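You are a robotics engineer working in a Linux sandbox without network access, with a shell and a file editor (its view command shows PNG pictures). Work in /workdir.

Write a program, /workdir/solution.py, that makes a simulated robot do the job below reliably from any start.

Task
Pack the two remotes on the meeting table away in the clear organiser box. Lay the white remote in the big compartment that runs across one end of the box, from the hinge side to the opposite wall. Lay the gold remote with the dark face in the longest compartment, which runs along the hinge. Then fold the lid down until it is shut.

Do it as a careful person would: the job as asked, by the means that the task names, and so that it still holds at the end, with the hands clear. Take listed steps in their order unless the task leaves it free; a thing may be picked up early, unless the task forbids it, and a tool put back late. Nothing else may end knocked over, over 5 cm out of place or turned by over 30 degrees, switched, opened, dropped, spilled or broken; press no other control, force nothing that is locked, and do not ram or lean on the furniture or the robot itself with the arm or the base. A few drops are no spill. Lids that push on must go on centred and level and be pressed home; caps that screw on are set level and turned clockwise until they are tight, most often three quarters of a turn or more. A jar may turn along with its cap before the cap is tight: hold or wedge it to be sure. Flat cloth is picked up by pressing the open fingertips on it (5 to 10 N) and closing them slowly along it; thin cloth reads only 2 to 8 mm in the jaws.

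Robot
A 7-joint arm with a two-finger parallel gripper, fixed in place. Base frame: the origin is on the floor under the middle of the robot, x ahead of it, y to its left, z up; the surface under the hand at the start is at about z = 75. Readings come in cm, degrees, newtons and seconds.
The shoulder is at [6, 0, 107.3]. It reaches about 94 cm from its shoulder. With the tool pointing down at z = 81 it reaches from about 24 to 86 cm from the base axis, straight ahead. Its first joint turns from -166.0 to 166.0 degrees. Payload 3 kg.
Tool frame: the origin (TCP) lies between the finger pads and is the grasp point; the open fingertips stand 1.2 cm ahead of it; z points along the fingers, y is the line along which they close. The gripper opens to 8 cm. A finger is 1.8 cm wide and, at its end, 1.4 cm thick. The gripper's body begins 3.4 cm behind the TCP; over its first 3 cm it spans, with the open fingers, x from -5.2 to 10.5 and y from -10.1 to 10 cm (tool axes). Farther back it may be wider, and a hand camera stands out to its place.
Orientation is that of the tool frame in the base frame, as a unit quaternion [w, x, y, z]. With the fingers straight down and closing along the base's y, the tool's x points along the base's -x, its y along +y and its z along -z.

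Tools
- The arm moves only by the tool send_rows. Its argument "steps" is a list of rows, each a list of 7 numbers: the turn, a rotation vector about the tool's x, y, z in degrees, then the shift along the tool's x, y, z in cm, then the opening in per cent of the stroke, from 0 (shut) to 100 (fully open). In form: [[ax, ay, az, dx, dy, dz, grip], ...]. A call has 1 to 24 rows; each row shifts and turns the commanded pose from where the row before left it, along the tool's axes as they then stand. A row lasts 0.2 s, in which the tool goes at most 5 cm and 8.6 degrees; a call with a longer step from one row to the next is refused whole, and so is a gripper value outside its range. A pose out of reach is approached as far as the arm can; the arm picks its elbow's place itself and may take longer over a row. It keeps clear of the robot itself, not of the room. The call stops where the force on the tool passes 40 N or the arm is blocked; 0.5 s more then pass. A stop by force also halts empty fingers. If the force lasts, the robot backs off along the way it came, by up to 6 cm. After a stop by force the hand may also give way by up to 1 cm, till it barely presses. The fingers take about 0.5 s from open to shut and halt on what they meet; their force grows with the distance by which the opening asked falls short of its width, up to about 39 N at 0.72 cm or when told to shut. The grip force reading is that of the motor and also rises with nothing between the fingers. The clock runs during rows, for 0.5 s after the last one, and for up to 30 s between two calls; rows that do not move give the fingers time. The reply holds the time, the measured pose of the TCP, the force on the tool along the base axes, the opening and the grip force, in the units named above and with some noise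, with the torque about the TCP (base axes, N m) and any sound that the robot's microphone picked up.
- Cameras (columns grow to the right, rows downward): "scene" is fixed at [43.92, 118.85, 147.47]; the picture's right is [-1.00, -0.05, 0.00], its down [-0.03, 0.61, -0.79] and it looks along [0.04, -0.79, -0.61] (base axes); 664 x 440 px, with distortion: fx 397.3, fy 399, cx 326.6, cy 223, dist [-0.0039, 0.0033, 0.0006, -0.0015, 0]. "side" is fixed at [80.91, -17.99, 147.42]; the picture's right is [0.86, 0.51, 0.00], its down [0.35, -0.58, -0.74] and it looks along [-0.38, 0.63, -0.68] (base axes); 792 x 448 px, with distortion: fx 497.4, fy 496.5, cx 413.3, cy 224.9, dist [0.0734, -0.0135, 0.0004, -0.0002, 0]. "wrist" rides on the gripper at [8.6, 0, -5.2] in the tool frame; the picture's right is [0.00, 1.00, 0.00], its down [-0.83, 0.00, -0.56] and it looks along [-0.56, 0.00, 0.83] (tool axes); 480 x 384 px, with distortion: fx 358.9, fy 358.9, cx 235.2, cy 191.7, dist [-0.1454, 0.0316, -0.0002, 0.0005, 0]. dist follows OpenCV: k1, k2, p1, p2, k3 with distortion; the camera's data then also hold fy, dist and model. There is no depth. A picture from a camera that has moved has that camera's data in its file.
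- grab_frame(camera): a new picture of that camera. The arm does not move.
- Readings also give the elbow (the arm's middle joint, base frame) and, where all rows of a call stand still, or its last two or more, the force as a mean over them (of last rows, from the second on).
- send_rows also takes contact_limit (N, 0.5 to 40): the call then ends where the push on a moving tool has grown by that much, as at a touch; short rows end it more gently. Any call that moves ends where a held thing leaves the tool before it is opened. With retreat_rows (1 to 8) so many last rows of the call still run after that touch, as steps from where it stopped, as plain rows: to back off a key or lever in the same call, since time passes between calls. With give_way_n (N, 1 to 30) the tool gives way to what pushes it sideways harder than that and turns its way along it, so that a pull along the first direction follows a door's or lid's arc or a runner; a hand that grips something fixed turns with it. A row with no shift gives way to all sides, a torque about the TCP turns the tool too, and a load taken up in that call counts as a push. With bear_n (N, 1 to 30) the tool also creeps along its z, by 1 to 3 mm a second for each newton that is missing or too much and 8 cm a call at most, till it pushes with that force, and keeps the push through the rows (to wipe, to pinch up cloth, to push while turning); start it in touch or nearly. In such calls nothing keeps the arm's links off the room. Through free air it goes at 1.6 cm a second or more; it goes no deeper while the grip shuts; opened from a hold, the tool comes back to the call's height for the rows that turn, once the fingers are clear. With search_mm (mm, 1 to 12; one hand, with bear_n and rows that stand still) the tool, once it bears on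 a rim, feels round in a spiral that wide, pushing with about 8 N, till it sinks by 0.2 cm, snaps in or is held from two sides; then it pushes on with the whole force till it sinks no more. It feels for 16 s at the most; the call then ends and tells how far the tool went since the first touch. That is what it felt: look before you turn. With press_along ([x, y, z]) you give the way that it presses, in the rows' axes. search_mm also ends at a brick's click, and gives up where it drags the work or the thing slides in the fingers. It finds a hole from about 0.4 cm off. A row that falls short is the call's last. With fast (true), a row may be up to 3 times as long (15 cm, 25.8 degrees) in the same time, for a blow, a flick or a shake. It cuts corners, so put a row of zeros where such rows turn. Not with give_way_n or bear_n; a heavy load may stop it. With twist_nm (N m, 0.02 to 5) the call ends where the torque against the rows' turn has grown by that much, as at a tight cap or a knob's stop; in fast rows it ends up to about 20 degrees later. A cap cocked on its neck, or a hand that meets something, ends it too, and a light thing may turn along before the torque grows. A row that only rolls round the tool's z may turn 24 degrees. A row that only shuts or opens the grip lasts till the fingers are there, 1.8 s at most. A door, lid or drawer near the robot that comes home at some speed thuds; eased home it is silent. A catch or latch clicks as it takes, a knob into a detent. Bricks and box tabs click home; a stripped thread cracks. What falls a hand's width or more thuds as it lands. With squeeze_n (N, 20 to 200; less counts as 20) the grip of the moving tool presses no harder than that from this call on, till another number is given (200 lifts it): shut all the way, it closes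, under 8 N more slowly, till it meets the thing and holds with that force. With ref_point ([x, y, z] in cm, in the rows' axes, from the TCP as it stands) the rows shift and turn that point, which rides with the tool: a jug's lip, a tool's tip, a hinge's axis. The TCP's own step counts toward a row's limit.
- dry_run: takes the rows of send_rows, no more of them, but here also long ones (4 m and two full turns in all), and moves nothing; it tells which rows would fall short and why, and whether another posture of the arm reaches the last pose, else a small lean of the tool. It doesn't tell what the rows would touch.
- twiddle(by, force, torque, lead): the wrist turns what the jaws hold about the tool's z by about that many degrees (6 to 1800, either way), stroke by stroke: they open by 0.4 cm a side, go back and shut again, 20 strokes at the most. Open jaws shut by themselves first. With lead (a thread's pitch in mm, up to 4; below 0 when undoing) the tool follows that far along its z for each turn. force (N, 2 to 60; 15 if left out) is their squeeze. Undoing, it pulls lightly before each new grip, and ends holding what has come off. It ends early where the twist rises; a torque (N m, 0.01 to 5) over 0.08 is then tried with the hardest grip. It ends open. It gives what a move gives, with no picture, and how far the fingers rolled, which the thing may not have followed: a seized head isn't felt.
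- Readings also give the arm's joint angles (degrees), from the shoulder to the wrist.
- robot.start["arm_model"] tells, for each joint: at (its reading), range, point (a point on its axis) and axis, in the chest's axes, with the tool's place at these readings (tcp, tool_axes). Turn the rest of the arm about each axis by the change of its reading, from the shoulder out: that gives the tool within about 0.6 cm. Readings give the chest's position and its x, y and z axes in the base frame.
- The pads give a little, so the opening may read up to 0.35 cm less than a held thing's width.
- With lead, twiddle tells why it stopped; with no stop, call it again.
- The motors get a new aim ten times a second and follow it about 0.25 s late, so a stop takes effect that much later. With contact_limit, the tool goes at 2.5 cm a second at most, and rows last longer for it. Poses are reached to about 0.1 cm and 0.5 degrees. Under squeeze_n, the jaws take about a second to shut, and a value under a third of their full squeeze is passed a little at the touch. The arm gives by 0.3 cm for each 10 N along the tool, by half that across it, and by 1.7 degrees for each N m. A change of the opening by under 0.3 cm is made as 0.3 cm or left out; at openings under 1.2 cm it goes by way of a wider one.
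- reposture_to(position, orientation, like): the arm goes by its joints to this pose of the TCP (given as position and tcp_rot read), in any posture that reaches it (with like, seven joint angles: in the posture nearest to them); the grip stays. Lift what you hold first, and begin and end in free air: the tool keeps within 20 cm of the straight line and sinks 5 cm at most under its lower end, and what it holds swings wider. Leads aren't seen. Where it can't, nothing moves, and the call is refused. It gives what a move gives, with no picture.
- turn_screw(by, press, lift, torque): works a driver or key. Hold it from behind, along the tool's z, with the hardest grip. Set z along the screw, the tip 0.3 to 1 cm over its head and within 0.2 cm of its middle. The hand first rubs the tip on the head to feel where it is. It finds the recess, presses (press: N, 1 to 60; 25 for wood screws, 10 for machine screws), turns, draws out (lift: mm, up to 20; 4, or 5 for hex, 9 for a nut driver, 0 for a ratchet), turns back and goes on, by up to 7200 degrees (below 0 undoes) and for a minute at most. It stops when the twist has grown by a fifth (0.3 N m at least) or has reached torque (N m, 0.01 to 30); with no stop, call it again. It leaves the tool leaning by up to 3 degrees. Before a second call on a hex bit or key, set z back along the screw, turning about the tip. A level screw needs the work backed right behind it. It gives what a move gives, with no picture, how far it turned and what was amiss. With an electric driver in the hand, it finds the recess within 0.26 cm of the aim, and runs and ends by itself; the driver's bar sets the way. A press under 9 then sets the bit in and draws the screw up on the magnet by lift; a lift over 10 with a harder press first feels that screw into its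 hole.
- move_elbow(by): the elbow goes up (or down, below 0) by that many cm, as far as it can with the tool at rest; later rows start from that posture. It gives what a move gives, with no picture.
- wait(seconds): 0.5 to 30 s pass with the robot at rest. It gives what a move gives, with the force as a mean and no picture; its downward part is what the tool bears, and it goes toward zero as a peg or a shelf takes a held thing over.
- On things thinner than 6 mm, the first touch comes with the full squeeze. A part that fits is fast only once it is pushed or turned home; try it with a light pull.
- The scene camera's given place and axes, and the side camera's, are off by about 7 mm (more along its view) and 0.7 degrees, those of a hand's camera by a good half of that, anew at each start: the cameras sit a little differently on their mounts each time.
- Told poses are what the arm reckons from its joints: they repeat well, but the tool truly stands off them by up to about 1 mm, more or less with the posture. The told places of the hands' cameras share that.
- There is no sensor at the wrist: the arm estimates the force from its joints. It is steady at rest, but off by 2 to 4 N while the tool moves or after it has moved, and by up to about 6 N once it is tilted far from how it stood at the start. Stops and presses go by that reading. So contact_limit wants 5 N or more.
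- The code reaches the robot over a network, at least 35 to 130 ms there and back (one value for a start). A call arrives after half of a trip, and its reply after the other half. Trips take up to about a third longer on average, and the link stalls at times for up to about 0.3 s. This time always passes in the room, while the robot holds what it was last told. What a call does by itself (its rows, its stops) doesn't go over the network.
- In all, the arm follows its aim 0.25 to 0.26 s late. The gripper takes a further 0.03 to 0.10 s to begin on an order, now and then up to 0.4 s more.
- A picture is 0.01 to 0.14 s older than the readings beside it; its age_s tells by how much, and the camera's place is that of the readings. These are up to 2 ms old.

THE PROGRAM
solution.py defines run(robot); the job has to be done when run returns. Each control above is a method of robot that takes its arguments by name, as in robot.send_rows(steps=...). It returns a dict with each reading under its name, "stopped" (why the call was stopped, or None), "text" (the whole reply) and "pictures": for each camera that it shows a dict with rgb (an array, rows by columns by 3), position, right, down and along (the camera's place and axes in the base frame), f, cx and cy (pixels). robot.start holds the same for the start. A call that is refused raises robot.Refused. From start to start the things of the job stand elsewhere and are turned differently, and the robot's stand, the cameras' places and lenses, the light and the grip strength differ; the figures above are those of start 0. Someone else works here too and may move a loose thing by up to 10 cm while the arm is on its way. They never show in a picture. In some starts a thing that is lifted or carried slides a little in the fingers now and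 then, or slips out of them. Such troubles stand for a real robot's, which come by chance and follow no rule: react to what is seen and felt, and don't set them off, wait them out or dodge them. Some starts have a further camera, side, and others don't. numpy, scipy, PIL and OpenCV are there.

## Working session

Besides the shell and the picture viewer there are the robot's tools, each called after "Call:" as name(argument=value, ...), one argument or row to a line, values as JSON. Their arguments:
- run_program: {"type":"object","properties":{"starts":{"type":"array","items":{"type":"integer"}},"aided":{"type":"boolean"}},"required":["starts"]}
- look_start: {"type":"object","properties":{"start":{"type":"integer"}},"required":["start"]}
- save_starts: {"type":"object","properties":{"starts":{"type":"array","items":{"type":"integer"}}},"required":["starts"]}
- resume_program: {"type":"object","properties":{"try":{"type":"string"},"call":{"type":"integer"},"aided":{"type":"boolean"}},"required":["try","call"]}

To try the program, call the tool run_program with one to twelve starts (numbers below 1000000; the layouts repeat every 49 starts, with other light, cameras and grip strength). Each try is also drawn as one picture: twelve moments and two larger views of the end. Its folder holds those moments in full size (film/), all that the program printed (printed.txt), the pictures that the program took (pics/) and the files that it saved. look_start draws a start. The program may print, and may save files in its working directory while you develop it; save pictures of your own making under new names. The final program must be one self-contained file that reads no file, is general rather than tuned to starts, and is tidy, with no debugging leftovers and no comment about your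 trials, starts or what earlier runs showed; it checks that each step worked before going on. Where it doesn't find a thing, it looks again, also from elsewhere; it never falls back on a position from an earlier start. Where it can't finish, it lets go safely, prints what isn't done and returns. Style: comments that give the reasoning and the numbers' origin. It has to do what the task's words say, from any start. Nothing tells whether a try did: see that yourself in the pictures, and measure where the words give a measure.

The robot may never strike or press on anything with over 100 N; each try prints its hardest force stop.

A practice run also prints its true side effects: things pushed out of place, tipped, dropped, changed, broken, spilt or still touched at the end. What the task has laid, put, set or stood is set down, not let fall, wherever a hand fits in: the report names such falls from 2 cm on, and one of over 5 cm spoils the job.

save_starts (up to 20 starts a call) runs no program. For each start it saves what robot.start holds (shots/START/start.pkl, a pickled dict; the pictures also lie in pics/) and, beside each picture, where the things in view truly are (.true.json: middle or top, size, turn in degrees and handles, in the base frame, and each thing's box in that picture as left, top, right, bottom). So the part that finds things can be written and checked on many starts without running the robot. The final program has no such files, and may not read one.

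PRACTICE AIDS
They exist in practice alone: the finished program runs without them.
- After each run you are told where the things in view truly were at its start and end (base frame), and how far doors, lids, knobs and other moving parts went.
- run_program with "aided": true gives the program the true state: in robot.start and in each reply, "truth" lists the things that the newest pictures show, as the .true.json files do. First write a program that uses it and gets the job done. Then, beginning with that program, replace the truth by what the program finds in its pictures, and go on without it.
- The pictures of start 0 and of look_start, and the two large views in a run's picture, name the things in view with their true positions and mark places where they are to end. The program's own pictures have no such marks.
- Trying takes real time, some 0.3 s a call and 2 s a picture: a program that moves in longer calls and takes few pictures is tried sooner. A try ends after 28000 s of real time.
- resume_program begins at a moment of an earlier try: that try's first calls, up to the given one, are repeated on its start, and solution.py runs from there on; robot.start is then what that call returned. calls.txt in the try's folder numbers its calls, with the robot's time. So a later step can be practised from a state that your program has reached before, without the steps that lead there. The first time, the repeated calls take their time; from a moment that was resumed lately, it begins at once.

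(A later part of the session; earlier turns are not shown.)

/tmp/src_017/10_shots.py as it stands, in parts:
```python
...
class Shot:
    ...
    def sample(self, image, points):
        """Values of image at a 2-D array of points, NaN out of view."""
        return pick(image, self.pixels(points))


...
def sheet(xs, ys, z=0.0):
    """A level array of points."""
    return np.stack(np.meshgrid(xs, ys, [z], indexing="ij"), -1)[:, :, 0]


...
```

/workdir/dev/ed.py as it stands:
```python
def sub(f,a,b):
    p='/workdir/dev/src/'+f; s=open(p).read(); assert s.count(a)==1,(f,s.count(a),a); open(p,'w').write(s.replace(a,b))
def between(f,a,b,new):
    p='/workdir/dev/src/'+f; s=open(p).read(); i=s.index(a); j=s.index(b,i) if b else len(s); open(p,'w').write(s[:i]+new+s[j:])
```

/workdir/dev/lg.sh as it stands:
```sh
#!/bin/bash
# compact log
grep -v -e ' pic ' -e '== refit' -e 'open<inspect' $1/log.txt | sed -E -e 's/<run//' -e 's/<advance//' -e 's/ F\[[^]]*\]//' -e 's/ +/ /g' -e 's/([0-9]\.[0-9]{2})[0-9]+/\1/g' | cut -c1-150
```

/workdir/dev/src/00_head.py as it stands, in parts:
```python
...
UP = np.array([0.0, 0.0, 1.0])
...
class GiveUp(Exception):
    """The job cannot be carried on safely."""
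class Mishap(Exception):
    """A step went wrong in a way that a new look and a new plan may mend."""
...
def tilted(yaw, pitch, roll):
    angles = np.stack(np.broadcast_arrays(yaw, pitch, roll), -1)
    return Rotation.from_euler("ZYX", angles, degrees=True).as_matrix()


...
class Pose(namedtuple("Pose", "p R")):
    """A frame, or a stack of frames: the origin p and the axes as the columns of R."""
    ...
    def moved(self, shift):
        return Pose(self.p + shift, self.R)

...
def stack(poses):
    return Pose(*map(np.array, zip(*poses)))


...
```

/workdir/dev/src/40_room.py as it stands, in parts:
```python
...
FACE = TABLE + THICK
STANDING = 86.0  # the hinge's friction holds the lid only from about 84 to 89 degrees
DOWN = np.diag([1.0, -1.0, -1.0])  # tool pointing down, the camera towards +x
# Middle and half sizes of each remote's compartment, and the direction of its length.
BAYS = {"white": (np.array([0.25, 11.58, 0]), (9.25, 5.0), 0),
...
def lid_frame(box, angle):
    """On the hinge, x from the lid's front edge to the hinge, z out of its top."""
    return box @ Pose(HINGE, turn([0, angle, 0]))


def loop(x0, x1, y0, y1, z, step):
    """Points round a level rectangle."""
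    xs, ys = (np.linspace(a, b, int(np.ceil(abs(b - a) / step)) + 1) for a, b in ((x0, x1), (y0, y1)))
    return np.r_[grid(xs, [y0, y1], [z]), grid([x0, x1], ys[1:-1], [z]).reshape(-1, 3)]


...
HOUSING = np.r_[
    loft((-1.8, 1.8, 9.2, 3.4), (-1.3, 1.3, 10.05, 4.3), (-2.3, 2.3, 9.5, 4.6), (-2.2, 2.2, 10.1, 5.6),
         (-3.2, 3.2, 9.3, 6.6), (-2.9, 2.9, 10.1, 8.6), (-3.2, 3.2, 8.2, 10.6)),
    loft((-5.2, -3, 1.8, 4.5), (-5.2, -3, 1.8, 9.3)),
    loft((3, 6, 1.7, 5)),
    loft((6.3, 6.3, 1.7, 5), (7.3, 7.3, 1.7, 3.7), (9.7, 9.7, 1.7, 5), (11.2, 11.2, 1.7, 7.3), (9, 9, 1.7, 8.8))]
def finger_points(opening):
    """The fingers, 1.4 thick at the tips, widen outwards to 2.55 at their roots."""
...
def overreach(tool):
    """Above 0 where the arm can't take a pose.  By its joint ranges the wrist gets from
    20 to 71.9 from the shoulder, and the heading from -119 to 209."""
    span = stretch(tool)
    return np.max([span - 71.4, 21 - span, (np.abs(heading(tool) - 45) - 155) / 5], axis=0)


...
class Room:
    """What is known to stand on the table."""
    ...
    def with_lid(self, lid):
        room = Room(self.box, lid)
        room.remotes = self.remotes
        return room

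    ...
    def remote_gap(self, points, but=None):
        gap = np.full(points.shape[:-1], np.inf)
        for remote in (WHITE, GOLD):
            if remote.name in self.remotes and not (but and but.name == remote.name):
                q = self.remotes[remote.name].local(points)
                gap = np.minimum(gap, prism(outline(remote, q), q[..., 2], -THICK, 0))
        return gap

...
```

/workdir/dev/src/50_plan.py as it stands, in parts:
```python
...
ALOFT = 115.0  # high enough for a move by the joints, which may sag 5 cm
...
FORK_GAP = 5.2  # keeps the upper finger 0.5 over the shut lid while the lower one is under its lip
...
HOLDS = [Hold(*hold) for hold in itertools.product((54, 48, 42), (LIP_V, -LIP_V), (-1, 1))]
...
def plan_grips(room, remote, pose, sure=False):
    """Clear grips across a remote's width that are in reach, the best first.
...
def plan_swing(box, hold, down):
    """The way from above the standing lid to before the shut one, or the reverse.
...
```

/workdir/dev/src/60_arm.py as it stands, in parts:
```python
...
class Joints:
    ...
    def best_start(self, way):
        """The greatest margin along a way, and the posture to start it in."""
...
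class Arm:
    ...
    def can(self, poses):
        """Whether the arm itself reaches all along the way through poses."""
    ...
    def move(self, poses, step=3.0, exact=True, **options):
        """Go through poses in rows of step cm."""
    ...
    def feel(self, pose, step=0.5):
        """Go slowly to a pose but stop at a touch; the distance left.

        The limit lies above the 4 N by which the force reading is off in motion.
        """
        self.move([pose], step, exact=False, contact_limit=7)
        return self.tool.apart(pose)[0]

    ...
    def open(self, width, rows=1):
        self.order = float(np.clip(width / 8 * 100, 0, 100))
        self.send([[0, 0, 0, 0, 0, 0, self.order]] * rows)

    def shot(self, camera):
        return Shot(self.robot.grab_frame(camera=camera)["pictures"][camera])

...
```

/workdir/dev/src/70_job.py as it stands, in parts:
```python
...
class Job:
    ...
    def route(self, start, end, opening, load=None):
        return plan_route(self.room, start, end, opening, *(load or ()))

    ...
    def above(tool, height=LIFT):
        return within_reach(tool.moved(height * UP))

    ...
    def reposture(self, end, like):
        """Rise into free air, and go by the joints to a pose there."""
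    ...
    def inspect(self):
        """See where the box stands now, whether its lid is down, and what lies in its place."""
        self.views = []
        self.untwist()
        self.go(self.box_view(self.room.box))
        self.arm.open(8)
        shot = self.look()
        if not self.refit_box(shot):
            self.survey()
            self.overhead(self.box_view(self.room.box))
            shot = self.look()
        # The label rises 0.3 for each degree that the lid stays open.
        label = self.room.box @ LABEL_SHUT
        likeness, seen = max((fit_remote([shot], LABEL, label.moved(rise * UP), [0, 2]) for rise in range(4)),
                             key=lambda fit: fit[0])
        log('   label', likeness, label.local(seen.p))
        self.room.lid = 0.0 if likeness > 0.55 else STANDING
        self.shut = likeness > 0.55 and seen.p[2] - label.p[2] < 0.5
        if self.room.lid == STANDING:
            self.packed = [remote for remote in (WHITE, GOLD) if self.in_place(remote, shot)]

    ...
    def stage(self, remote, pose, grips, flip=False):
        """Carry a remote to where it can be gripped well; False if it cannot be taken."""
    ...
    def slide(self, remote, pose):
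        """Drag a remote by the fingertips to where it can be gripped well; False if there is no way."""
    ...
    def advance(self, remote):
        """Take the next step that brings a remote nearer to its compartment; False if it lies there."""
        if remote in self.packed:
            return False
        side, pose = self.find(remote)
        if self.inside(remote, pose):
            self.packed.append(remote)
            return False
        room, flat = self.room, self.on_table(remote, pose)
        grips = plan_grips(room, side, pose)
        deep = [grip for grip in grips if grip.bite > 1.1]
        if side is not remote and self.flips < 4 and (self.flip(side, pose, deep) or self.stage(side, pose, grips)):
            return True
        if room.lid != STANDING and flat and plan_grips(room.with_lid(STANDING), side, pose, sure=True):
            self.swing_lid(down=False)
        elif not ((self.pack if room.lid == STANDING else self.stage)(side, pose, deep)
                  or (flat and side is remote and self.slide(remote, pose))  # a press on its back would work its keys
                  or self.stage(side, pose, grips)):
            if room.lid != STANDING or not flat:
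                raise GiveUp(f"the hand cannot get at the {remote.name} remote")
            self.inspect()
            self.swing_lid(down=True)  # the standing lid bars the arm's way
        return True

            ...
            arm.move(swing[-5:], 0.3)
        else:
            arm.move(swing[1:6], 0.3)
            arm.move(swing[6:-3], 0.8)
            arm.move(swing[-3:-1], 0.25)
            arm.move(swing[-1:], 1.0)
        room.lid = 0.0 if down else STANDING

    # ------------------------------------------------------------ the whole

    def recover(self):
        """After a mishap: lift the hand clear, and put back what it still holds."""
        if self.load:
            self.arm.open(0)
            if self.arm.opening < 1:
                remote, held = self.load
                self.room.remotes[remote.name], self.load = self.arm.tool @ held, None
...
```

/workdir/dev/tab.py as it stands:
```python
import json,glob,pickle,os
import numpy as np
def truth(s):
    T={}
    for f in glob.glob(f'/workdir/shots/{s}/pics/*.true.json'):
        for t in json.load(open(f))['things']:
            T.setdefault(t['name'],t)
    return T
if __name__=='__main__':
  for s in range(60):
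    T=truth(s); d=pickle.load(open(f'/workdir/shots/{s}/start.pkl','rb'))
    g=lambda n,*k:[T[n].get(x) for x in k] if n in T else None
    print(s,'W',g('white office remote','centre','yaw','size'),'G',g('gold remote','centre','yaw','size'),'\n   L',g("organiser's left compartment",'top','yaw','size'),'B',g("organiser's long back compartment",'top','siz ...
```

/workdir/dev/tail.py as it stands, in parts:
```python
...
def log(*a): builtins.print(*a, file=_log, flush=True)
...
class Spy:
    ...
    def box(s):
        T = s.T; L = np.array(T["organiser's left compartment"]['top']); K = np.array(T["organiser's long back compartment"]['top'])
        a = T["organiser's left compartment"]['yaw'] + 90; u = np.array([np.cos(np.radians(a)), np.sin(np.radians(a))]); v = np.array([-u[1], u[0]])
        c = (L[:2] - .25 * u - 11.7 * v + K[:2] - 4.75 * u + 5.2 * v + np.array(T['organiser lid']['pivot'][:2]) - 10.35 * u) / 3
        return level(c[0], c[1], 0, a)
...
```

View /workdir/runs/035_start37/film.png

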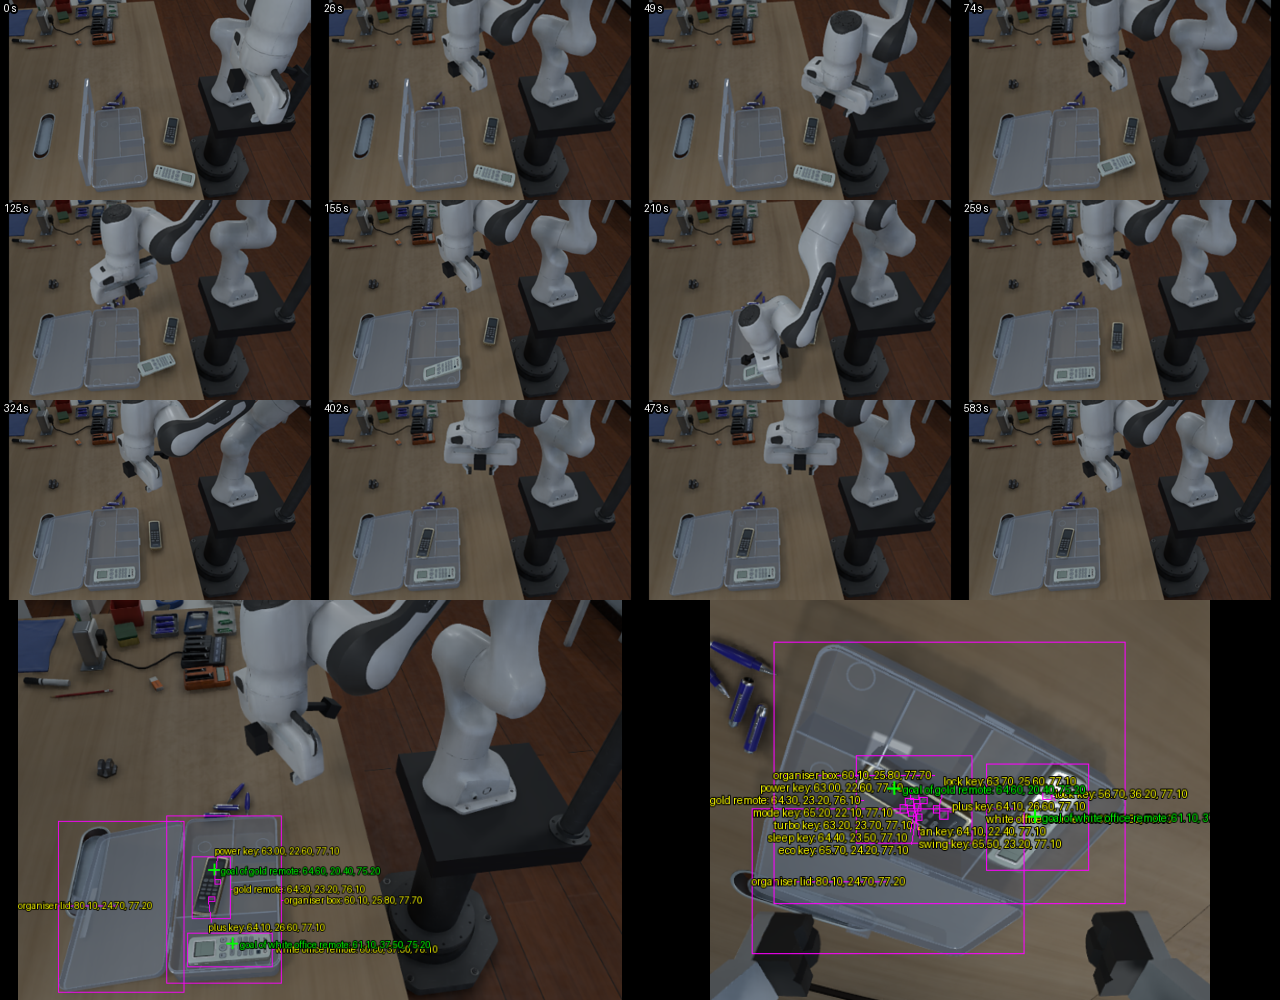

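```bash
cd /workdir/dev; export OMP_NUM_THREADS=1 OPENBLAS_NUM_THREADS=1; time python3 t32.py; cat data.py
```

```text
(23, 60, 45) 1 -1,-10: g3.4 l0.9 m37 | -1,0: g2.2 l1.3 m42 | -1,10: g0.4 l0.8 m43 | -1,20: g-0.1 l0.2 m41 | -1,30: g-0.2 l0.0 m36
(26, -58, 270) 1 -1,-10: g3.4 l0.9 m24 | -1,0: g2.2 l1.3 m33 | -1,10: g0.4 l0.8 m39 | -1,20: g-0.1 l0.2 m40 | -1,30: g-0.2 l0.0 m39
(26, -53, 270) 1 -1,-10: g3.4 l0.9 m36 | -1,0: g2.2 l1.3 m42 | -1,10: g0.4 l0.8 m46 | -1,20: g-0.1 l0.2 m44 | -1,30: g-0.2 l0.0 m42
(44, 53, 90) 1 1,-10: g3.4 l0.9 m40 | 1,0: g2.2 l1.3 m44 | 1,10: g0.4 l0.8 m46 | 1,20: g-0.1 l0.2 m46 | 1,30: g-0.2 l0.0 m40
(48, 42, 45) 1 -1,20: g-0.1 l0.2 m27 | -1,30: g-0.2 l0.0 m33 | 1,20: g-0.1 l0.2 m27 | 1,30: g-0.2 l0.0 m33
(53, 26, 0) 1 -1,-10: g3.4 l0.9 m48 | -1,0: g2.2 l1.3 m51 | -1,10: g0.4 l0.8 m48 | -1,20: g-0.1 l0.2 m43 | -1,30: g-0.2 l0.0 m37
(53, 31, 0) 4 -1,-10: g3.4 l0.9 m49 | -1,0: g2.2 l1.3 m50 | -1,10: g0.4 l0.8 m46 | -1,20: g-0.1 l0.2 m40 | -1,30: g-0.2 l0.0 m35
(53, 36, 0) 1 -1,-10: g3.4 l0.9 m49 | -1,0: g2.2 l1.3 m48 | -1,10: g0.4 l0.8 m44 | -1,20: g-0.1 l0.2 m38 | -1,30: g-0.2 l0.0 m32
(54, 53, 90) 2 1,-10: g3.4 l0.9 m38 | 1,0: g2.2 l1.3 m42 | 1,10: g0.4 l0.8 m43 | 1,20: g-0.1 l0.2 m43 | 1,30: g-0.2 l0.0 m33
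(55, 28, 45) 1 -1,30: g-0.2 l0.0 m24 | 1,-10: g3.4 l0.9 m30 | 1,0: g2.2 l1.3 m37 | 1,10: g0.4 l0.8 m42 | 1,20: g-0.1 l0.2 m46 | 1,30: g-0.2 l0.0 m47
(55, 35, 45) 1 -1,30: g-0.2 l0.0 m19 | 1,0: g2.2 l1.3 m20 | 1,10: g0.4 l0.8 m30 | 1,20: g-0.1 l0.2 m36 | 1,30: g-0.2 l0.0 m40
-1 [[0.0, 1.0, -0.0], [0.62, 0.0, 0.79], [0.79, -0.0, -0.62]] 75.67 75.55 [5.4, 1.8, 0.2, 0.1, 0.1, 0.1, -0.1, -0.3, -0.2, -0.2, -0.2, -0.2, -0.3, -0.3, -0.2, -0.2, -0.2, -0.2, -0.2, -0.2, -0.1, -0.2, -0.1, 2.9]
(58, 26, 0) 4 -1,-10: g3.4 l0.9 m41 | -1,0: g2.2 l1.3 m45 | -1,10: g0.4 l0.8 m46 | -1,20: g-0.1 l0.2 m43 | -1,30: g-0.2 l0.0 m39
(58, 31, 0) 14 -1,-10: g3.4 l0.9 m42 | -1,0: g2.2 l1.3 m46 | -1,10: g0.4 l0.8 m45 | -1,20: g-0.1 l0.2 m42 | -1,30: g-0.2 l0.0 m37
(58, 36, 0) 7 -1,-10: g3.4 l0.9 m42 | -1,0: g2.2 l1.3 m45 | -1,10: g0.4 l0.8 m43 | -1,20: g-0.1 l0.2 m40 | -1,30: g-0.2 l0.0 m34
(62, 28, 45) 1 1,0: g2.2 l1.3 m30 | 1,10: g0.4 l0.8 m36 | 1,20: g-0.1 l0.2 m40 | 1,30: g-0.2 l0.0 m42
(62, 42, 45) 1 
(63, 26, 0) 2 -1,-10: g3.4 l0.9 m31 | -1,0: g2.2 l1.3 m37 | -1,10: g0.4 l0.8 m41 | -1,20: g-0.1 l0.2 m40 | -1,30: g-0.2 l0.0 m37
(63, 31, 0) 1 -1,-10: g3.4 l0.9 m32 | -1,0: g2.2 l1.3 m38 | -1,10: g0.4 l0.8 m40 | -1,20: g-0.1 l0.2 m39 | -1,30: g-0.2 l0.0 m35
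(63, 36, 0) 1 -1,-10: g3.4 l0.9 m33 | -1,0: g2.2 l1.3 m38 | -1,10: g0.4 l0.8 m39 | -1,20: g-0.1 l0.2 m38 | -1,30: g-0.2 l0.0 m32
(67, -23, -45) 1 -1,-10: g3.4 l0.9 m24 | -1,0: g2.2 l1.3 m33 | -1,10: g0.4 l0.8 m38 | -1,20: g-0.1 l0.2 m38 | -1,30: g-0.2 l0.0 m36
(69, 21, 45) 2 1,-10: g3.4 l0.9 m25 | 1,0: g2.2 l1.3 m33 | 1,10: g0.4 l0.8 m38 | 1,20: g-0.1 l0.2 m41 | 1,30: g-0.2 l0.0 m42
import pickle,glob,numpy as np,json
from tab import truth
def boxtruth(T):
    L=np.array(T["organiser's left compartment"]['top']); K=np.array(T["organiser's long back compartment"]['top'])
    a=T["organiser's left compartment"]['yaw']+90; u=np.array([np.cos(np.radians(a)),np.sin(np.radians(a))]); v=np.array([-u[1],u[0]])
    c=(L[:2]-.25*u-11.7*v+K[:2]-4.75*u+5.2*v+np.array(T['organiser lid']['pivot'][:2])-10.35*u)/3
    return c[0],c[1],a
def start(s): return pickle.load(open(f'/workdir/shots/{s}/start.pkl','rb'))
def load(*parts):
    g={}
    exec(compile(''.join(open(f).read()+'\n\n' for f in sorted(glob.glob('/workdir/dev/src/*.py'))),'sol','exec'),g)
    return g
real	0m11.014s
user	0m10.662s
sys	0m0.183s
```

```bash
cd /workdir/dev; python3 - <<'P'
from ed import *
sub('40_room.py',"STANDING = 86.0  # the hinge's friction holds the lid only from about 84 to 89 degrees\n",
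"STANDING = 86.0  # the hinge's friction holds the lid only from about 84 to 89 degrees\nFALLEN = 191.7  # a jolt tips it backwards, until its front edge lies on the table\n")
sub('40_room.py','''def loop(x0''','''def lid_has_fallen(shot, box):
    """Whether both side edges of the lid show behind the box, as a step from blue-grey to wood."""
    blueness = cv2.GaussianBlur(shot.blueness, (0, 0), 1)
    within, beside = (shot.sample(blueness, lid_frame(box, FALLEN)(sheet(np.arange(-17, -2.5, 0.5), [-v, v], 0.5)))
                      for v in (16.4, 18.3))
    return (within - beside > 0.06).mean() > 0.7  # the standing lid gives at most half of that


def loop(x0''')
open('src/50_plan.py','a').write('''

def plan_raise(box, side, skew):
    """The way on which the shut fingers raise a fallen lid by its edge on one side until it stands.

    They go under it 4.7 from the hinge, where it is 2.9 off the table, and lean more as the table
    allows.  Near the top they slide outwards, where their own error turns the lid less.
    """
    arc = []
    for angle in np.r_[FALLEN + 3, np.linspace(FALLEN, STANDING + 1, 19)]:
        R = box.R @ tilted(side * (90 + skew), np.interp(angle, [130, 175], [70, 52]), 0) @ tilted(180, 0, 0) @ DOWN
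        edge = lid_frame(box, angle)([-np.interp(angle, [90, 115], [11, 4.7]), side * 17.2, Room.lid_top])
        arc.append(Pose(edge - R @ [0.9, -1.4 * side, 0], R))
    outward, backward = box.R @ [0, side, 0], box.R @ [1.5, 0, 0]
    return [arc[0].moved(2.5 * outward + 4 * UP), arc[0].moved(2.5 * outward), *arc,
            arc[-1].moved(backward), arc[-1].moved(2 * backward + 4 * outward)]
''')
sub('70_job.py','''        self.room.lid = 0.0 if likeness > 0.55 else STANDING
        self.shut = likeness > 0.55 and seen.p[2] - label.p[2] < 0.5
        if self.room.lid == STANDING:
''','''        self.room.lid = DOWNED if likeness > 0.55 else FALLEN if lid_has_fallen(shot, self.room.box) else STANDING
        log('   lid seen', self.room.lid)
        self.shut = self.room.lid == DOWNED and seen.p[2] - label.p[2] < 0.5
        if self.room.lid != DOWNED:
'''.replace('DOWNED','FOLDED'))
sub('40_room.py',"STANDING = 86.0 ","FOLDED = 0.0\nSTANDING = 86.0 ")
between('70_job.py','''        if room.lid != STANDING and flat and''','''    # ------------------------------------------------------------ the whole''','''        if room.lid == FOLDED and flat and plan_grips(room.with_lid(STANDING), side, pose, sure=True):
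            self.swing_lid(down=False)
        elif not ((self.stage if room.lid == FOLDED else self.pack)(side, pose, deep)
                  or (flat and side is remote and self.slide(remote, pose))  # a press on its back would work its keys
                  or self.stage(side, pose, grips)):
            if room.lid == FOLDED or not flat:
                raise GiveUp(f"the hand cannot get at the {remote.name} remote")
            self.inspect()
            self.fold_lid()  # it bars the arm's way
        return True

    # ------------------------------------------------------------ the lid

    def begin_swing(self, swings, opening):
        """Go to the start of a way at the lid, and return that way.  Of the clear ones among swings,
        given as (rank, way), it is the highest in rank that leaves the joints 10 degrees to spare."""
        self.swings += 1
        if self.swings > 7:
            raise GiveUp("the lid does not follow the hand")
        options = []
        for rank, swing in swings:
            top = self.above(swing[0], ALOFT - swing[0].p[2])
            hand = stack(swing)(np.r_[HOUSING, finger_points(opening)])
            if overreach(stack(swing)).max() < -1 and self.room.remote_gap(hand).min() > 0.6:
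                way = self.route(top, swing[0], opening)
                if way:
                    margin, posture = self.arm.joints.best_start([top] + way + swing[1:])
                    options.append(((min(margin, 10), rank, margin), top, posture, way, swing))
        if not options:
            raise GiveUp("the lid is out of reach")
        merit, top, posture, way, swing = max(options, key=lambda option: option[0])
        log('   hold', merit[1], merit[2], posture, swing[0].R[2])
        self.reposture(top, posture)
        if not self.arm.can(way + swing[1::2] + swing[-1:]):
            raise Mishap("the arm cannot follow the lid")
        self.arm.open(opening)
        self.arm.move(way)
        return swing

    def swing_lid(self, down):
        """Carry the lid on one finger between standing and shut."""
        arm = self.arm
        swing = self.begin_swing([(hold.lean, plan_swing(self.room.box, hold, down)) for hold in HOLDS], FORK_GAP)
        if down:
            arm.move(swing[1:3], 1.5)
            arm.move(swing[3:-5], 0.8)
            arm.move(swing[-5:], 0.3)
        else:
            arm.move(swing[1:6], 0.3)
            arm.move(swing[6:-3], 0.8)
            arm.move(swing[-3:-1], 0.25)
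            arm.move(swing[-1:], 1.0)
        self.room.lid = FOLDED if down else STANDING

    def raise_lid(self):
        """Bring the lid back from where it has fallen; slowly at the top, or it would swing on."""
        arm = self.arm
        swing = self.begin_swing([(-abs(skew), plan_raise(self.room.box, side, skew))
                                  for side in (-1, 1) for skew in (-10, 0, 10)], 0)
        self.exit = swing[1::-1]
        if max(arm.feel(pose) for pose in swing[1:3]) > 0.5:
            raise Mishap("the fingers met something on their way under the lid")
        self.exit = []
        arm.move(swing[3:-4], 0.4)
        arm.move(swing[-4:-2], 0.15)
        arm.move(swing[-2:], 1.0)
        self.room.lid = STANDING

    def fold_lid(self):
        """Take the lid's next step towards shut."""
        if self.room.lid == FALLEN:
            self.raise_lid()
        else:
            self.swing_lid(down=True)

''')
sub('70_job.py','''                    return
                self.swing_lid(down=True)''','''                    return
                self.fold_lid()''')
import re
s=open('sm.py').read()
s=s.replace("""ev.append('hold'+','.join(re.findall(r'=([-\\d.]+)',l))+' m%.0f'%float(l.split(')')[1].split()[0]))""","""ev.append('hold'+l.split()[1]+' m%.0f'%float(l.split()[2]))""")
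open('sm.py','w').write(s)
P
grep -n hold sm.py; ./build.sh; grep -n "lid == \|lid != \|\.lid = " src/*
```

```text
17:        elif l.startswith('   hold'): ev.append('hold'+l.split()[1]+' m%.0f'%float(l.split()[2]))
1652 lines
src/40_room.py:128:        self.box, self.lid = box, lid
src/70_job.py:144:        self.room.lid = FOLDED if likeness > 0.55 else FALLEN if lid_has_fallen(shot, self.room.box) else STANDING
src/70_job.py:146:        self.shut = self.room.lid == FOLDED and seen.p[2] - label.p[2] < 0.5
src/70_job.py:147:        if self.room.lid != FOLDED:
src/70_job.py:409:        if room.lid == FOLDED and flat and plan_grips(room.with_lid(STANDING), side, pose, sure=True):
src/70_job.py:411:        elif not ((self.stage if room.lid == FOLDED else self.pack)(side, pose, deep)
src/70_job.py:414:            if room.lid == FOLDED or not flat:
src/70_job.py:461:        self.room.lid = FOLDED if down else STANDING
src/70_job.py:475:        self.room.lid = STANDING
src/70_job.py:479:        if self.room.lid == FALLEN:
```

Call:
resume_program(
  try="035_start37",
  call=181,
  aided=true,
)

```text
start 37: the program ran to its end; ended at 852 s after 206 calls; force stops 0; side effects: organiser was pushed out of place; picture: runs/036_start37/film.png
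truly, at the start (base frame, cm): white office remote middle [39.1, 40.5, 75.9], turned 68.0 degrees; organiser's left compartment top [58.7, 37.7, 75.2], turned -90.0 degrees; gold remote middle [36.9, 20.5, 75.9], turned 162.0 degrees; organiser's long back compartment top [63.2, 20.8, 75.2], turned -90.0 degrees; organiser lid middle [69.1, 26.0, 90.4], turned to 86.0 degrees (shut 0.0, open 191.0)
truly, at the end (base frame, cm): white office remote middle [63.5, 30.7, 76.2], turned -100.0 degrees; organiser's left compartment top [63.4, 28.2, 75.4], turned -100.0 degrees; gold remote middle [65.4, 15.2, 77.0], turned 162.0 degrees; organiser's long back compartment top [64.9, 10.8, 76.3], turned -100.0 degrees; organiser lid middle [80.8, 13.3, 78.0], turned to 191.9 degrees (shut 0.0, open 191.0)
truly, parts that move: organiser lid turns from 0 (shut) to 191 (open) degrees: 86 at the start, 86 to 192.3 on the way, 191.9 at the end; organiser latch turns from 0 (shut) to 80 (open) degrees: 26 at the start, 26 to 26 on the way, 26 at the end; minus key slides from 0 (shut) to 1 (open) mm: -0 at the start, -0 to -0 on the way, -0 at the end; mode key slides from 0 (shut) to 1 (open) mm: -0 at the start, -0 to -0 on the way, -0 at the end; plus key slides from 0 (shut) to 1 (open) mm: -0 at the start, -0 to -0 on the way, -0 at the end; fan key slides from 0 (shut) to 1 (open) mm: -0 at the start, -0 to -0 on the way, -0 at the end; power key slides from 0 (shut) to 1 (open) mm: -0 at the start, -0 to -0 on the way, -0 at the end; light key slides from 0 (shut) to 1 (open) mm: -0 at the start, -0 to -0 on the way, -0 at the end
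Mishap: the arm fell short of its way
Mishap: the arm fell short of its way
Mishap: the arm fell short of its way
Mishap: the arm fell short of its way
Mishap: the arm fell short of its way
Mishap: the arm fell short of its way
Mishap: the arm fell short of its way
Mishap: the arm fell short of its way
Mishap: the arm fell short of its way
Giving up: too many steps went wrong
Not done: the lid is not shut
```

```bash
cd /workdir/dev; ./lg.sh ../runs/036_start37 | sed -n 1,60p
```

```text
#1 t371.8 open<survey n1 p[48.39, 20.53, 106.96] w8.01 q[20, -13, 6, 133, 2, 60, -1] []
 lid 191.8 box [60.2 25.8] -3 | [ 0. 11.5 76.1] 0 0 | [ 4.3 -2.4 76.1] -100 0
#2 t373.9 overhead<survey n7 p[48.97, -0.1, 107.07] w8.01 q[6, -20, -6, 140, -2, 60, 2] []
#4 t376.9 overhead<survey n8 p[42.77, 24.05, 106.91] w8.01 q[23, -19, 10, 139, 3, 60, -2] []
#6 t381.6 overhead<survey n17 p[52.26, 35.56, 106.93] w8.01 q[20, 7, 18, 111, -2, 63, 93] 
#8 t386.8 overhead<survey n22 p[56.77, 19.22, 106.98] w8.01 q[9, -1, 11, 120, 0, 61, -31] 
#9 t388.8 overhead<survey n7 p[58.35, 13.83, 107.08] w8.01 q[7, -1, 8, 119, 0, 62, -70] 
== survey box [60.19 25.66] -3.43 fix [ 0.14 0.07 -0.18 0.15 -0.02 0.29] 18.4s 
#12 t392.3 go<inspect n12 p[48.4, 20.51, 106.95] w8.01 q[9, -14, 16, 133, 4, 59, -3] 
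 met 0.79 [60.22 25.67 0. ] -3.44
 label 0.17 [ 0.59 -0. 2.46]
 lid seen 191.7
 in place white 0.91 [ 0.06 11.52 77. ]
 in place gold 0.77 [ 4.44 -2.32 77. ]
 hold 0 45.06 [-7.21 20.15 -2.72 88.13 52.91 83.89 71.57] [ 0.79 -0. -0.62]
#15 t397.8 reposture<begin_swing<raise_lid<fold_lid n3 p[48.43, 20.49, 115.0] w8.01 q[9, -17, 15, 124, 5, 72, -4] 
#16 t400.4 reposture_to reposture<reposture<begin_swing<raise_lid<fold_lid n0 p[72.12, 4.62, 114.99] w8.01 q[-9, 20, 0, 88, 52, 84, 72] 
#18 t401.8 open<begin_swing<raise_lid<fold_lid n1 p[72.11, 4.65, 115.01] w0.0 q[-9, 20, 0, 88, 52, 84, 72] 
#19 t404.8 begin_swing<raise_lid<fold_lid n12 p[72.17, 4.7, 81.07] w0.0 q[-8, 47, 1, 93, 61, 64, 46] 
#20 t407.2 feel<<genexpr><raise_lid<fold_lid n9 p[72.02, 4.62, 76.94] w0.0 q[-8, 52, 1, 91, 61, 62, 44] 
#21 t409.1 feel<<genexpr><raise_lid<fold_lid n6 p[72.24, 7.23, 77.0] w0.0 q[-7, 52, 3, 91, 62, 60, 44] 
#22 t414.1 raise_lid<fold_lid n22 p[72.26, 7.32, 82.0] w0.0 q[-15, 52, 8, 90, 68, 73, 40] 
 lid 192.3 box [60. 26.2] -4 | [-0.1 11.3 76.8] 0 8 | [ 4.4 -2.5 78.6] -99 8
#23 t418.6 raise_lid<fold_lid n19 p[70.85, 7.58, 88.0] w0.0 q[-16, 43, 8, 97, 68, 75, 43] 
 lid 192.3 box [59.4 26.1] -7 | [-0.2 13.4 76.8] 0 18 | [ 4.4 -0.8 81.5] -98 18
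#24 t423.6 raise_lid<fold_lid n22 p[69.13, 7.54, 90.47] w0.0 q[-16, 38, 8, 102, 68, 75, 43] 
 lid 192.3 box [58.6 26.2] -10 | [-0.1 13. 77. ] 0 23 | [ 4.4 -0.8 82.8] -98 23
#25 t424.5 raise_lid<fold_lid n1 p[68.94, 7.55, 90.58] w0.0 q[-16, 37, 8, 103, 69, 75, 42] 
 lid 192.3 box [58.5 26.2] -10 | [-0.1 13. 77. ] 0 23 | [ 4.4 -0.7 82.8] -99 23
#26 t426.5 raise_lid<fold_lid n7 p[71.7, 3.49, 90.51] w0.0 q[-17, 42, 5, 94, 66, 80, 45] 
 lid 192.3 box [60.7 21.8] -8 | [-0.1 13. 77. ] 0 23 | [ 4.4 -0.7 82.8] -98 23
#28 t432.0 go<inspect n22 p[56.4, 14.57, 106.93] w0.0 q[-4, -6, 14, 128, 29, 56, 10] 
 lid 191.9 box [61.2 16.8] -10 | [-0.1 14.1 76.2] 0 3 | [ 4.5 -0.9 77. ] -98 3
#29 t434.4 go<inspect n9 p[48.51, 20.49, 107.01] w0.0 q[2, -14, 22, 133, 6, 60, -4] 
 met 0.11 [60.01 25.24 0. ] -9.67
 met 0.35 [62.12 16.83 0. ] -10.06
#32 t437.3 open<survey<inspect n1 p[48.49, 20.49, 107.0] w8.01 q[2, -14, 22, 133, 6, 60, -4] 
#33 t439.5 overhead<survey<inspect n7 p[48.96, -0.03, 107.03] w8.01 q[-10, -20, 9, 140, 3, 60, -3] 
#35 t442.8 overhead<survey<inspect n8 p[42.77, 23.96, 107.06] w8.01 q[9, -20, 23, 139, 9, 60, -7] 
#37 t446.9 overhead<survey<inspect n13 p[42.89, -23.94, 106.95] w8.01 q[-27, -18, -6, 138, -2, 60, 2] 
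#39 t452.7 overhead<survey<inspect n22 p[27.11, 36.37, 106.76] w8.01 q[24, -26, 33, 141, 16, 62, -13] 
#40 t453.8 overhead<survey<inspect n2 p[25.48, 41.88, 107.06] w8.01 q[24, -19, 38, 135, 13, 61, -10] 
#42 t459.4 overhead<survey<inspect n22 p[25.57, -7.04, 107.05] w8.01 q[-10, -72, -8, 170, -8, 82, 8] 
#43 t463.0 overhead<survey<inspect n15 p[25.65, -41.98, 107.02] w8.01 q[-19, -20, -43, 134, -15, 62, 12] 
#45 t468.8 overhead<survey<inspect n22 p[21.14, -25.15, 107.01] w8.01 q[-26, -55, -29, 159, -24, 74, 23] 
#46 t473.6 overhead<survey<inspect n22 p[17.25, -11.09, 107.05] w8.01 q[-15, -91, -20, 172, -20, 98, 26] 
>> Mishap: the arm fell short of its way
#48 t478.8 go<inspect n22 p[44.69, 16.74, 107.19] w8.01 q[35, -22, -11, 142, -5, 60, 4] 
#49 t480.0 go<inspect n3 p[48.42, 20.51, 106.98] w8.01 q[37, -13, -11, 133, -3, 59, 2] 
 met 0.11 [59.96 24.88 0. ] -9.40
 met 0.38 [62.15 16.8 0. ] -10.05
#52 t482.4 open<survey<inspect n1 p[48.37, 20.51, 106.95] w8.01 q[37, -13, -11, 134, -3, 59, 2] 
#53 t484.5 overhead<survey<inspect n7 p[49.0, -0.04, 107.01] w8.01 q[24, -22, -22, 140, -9, 61, 7] 
#55 t488.3 overhead<survey<inspect n8 p[42.92, 23.86, 106.94] w8.01 q[41, -18, -8, 138, -3, 60, 2] 
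#57 t493.2 overhead<survey<inspect n13 p[42.79, -23.74, 107.04] w8.01 q[7, -24, -37, 138, -16, 62, 13] 
#59 t500.1 overhead<survey<inspect n22 p[27.11, 36.15, 106.99] w8.01 q[56, -22, 4, 142, 1, 60, -1] 
#60 t501.1 overhead<survey<inspect n2 p[25.39, 41.98, 106.91] w8.01 q[58, -14, 7, 135, 2, 60, -1] 
#62 t506.9 overhead<survey<inspect n22 p[25.74, -7.1, 106.88] w8.01 q[4, -74, -19, 169, -18, 85, 20] 
#63 t511.3 overhead<survey<inspect n15 p[25.39, -41.86, 107.08] w8.01 q[-3, -28, -57, 134, -26, 65, 20] 
#65 t517.2 overhead<survey<inspect n22 p[20.92, -25.06, 107.0] w8.01 q[-18, -60, -35, 159, -31, 77, 29] 
```

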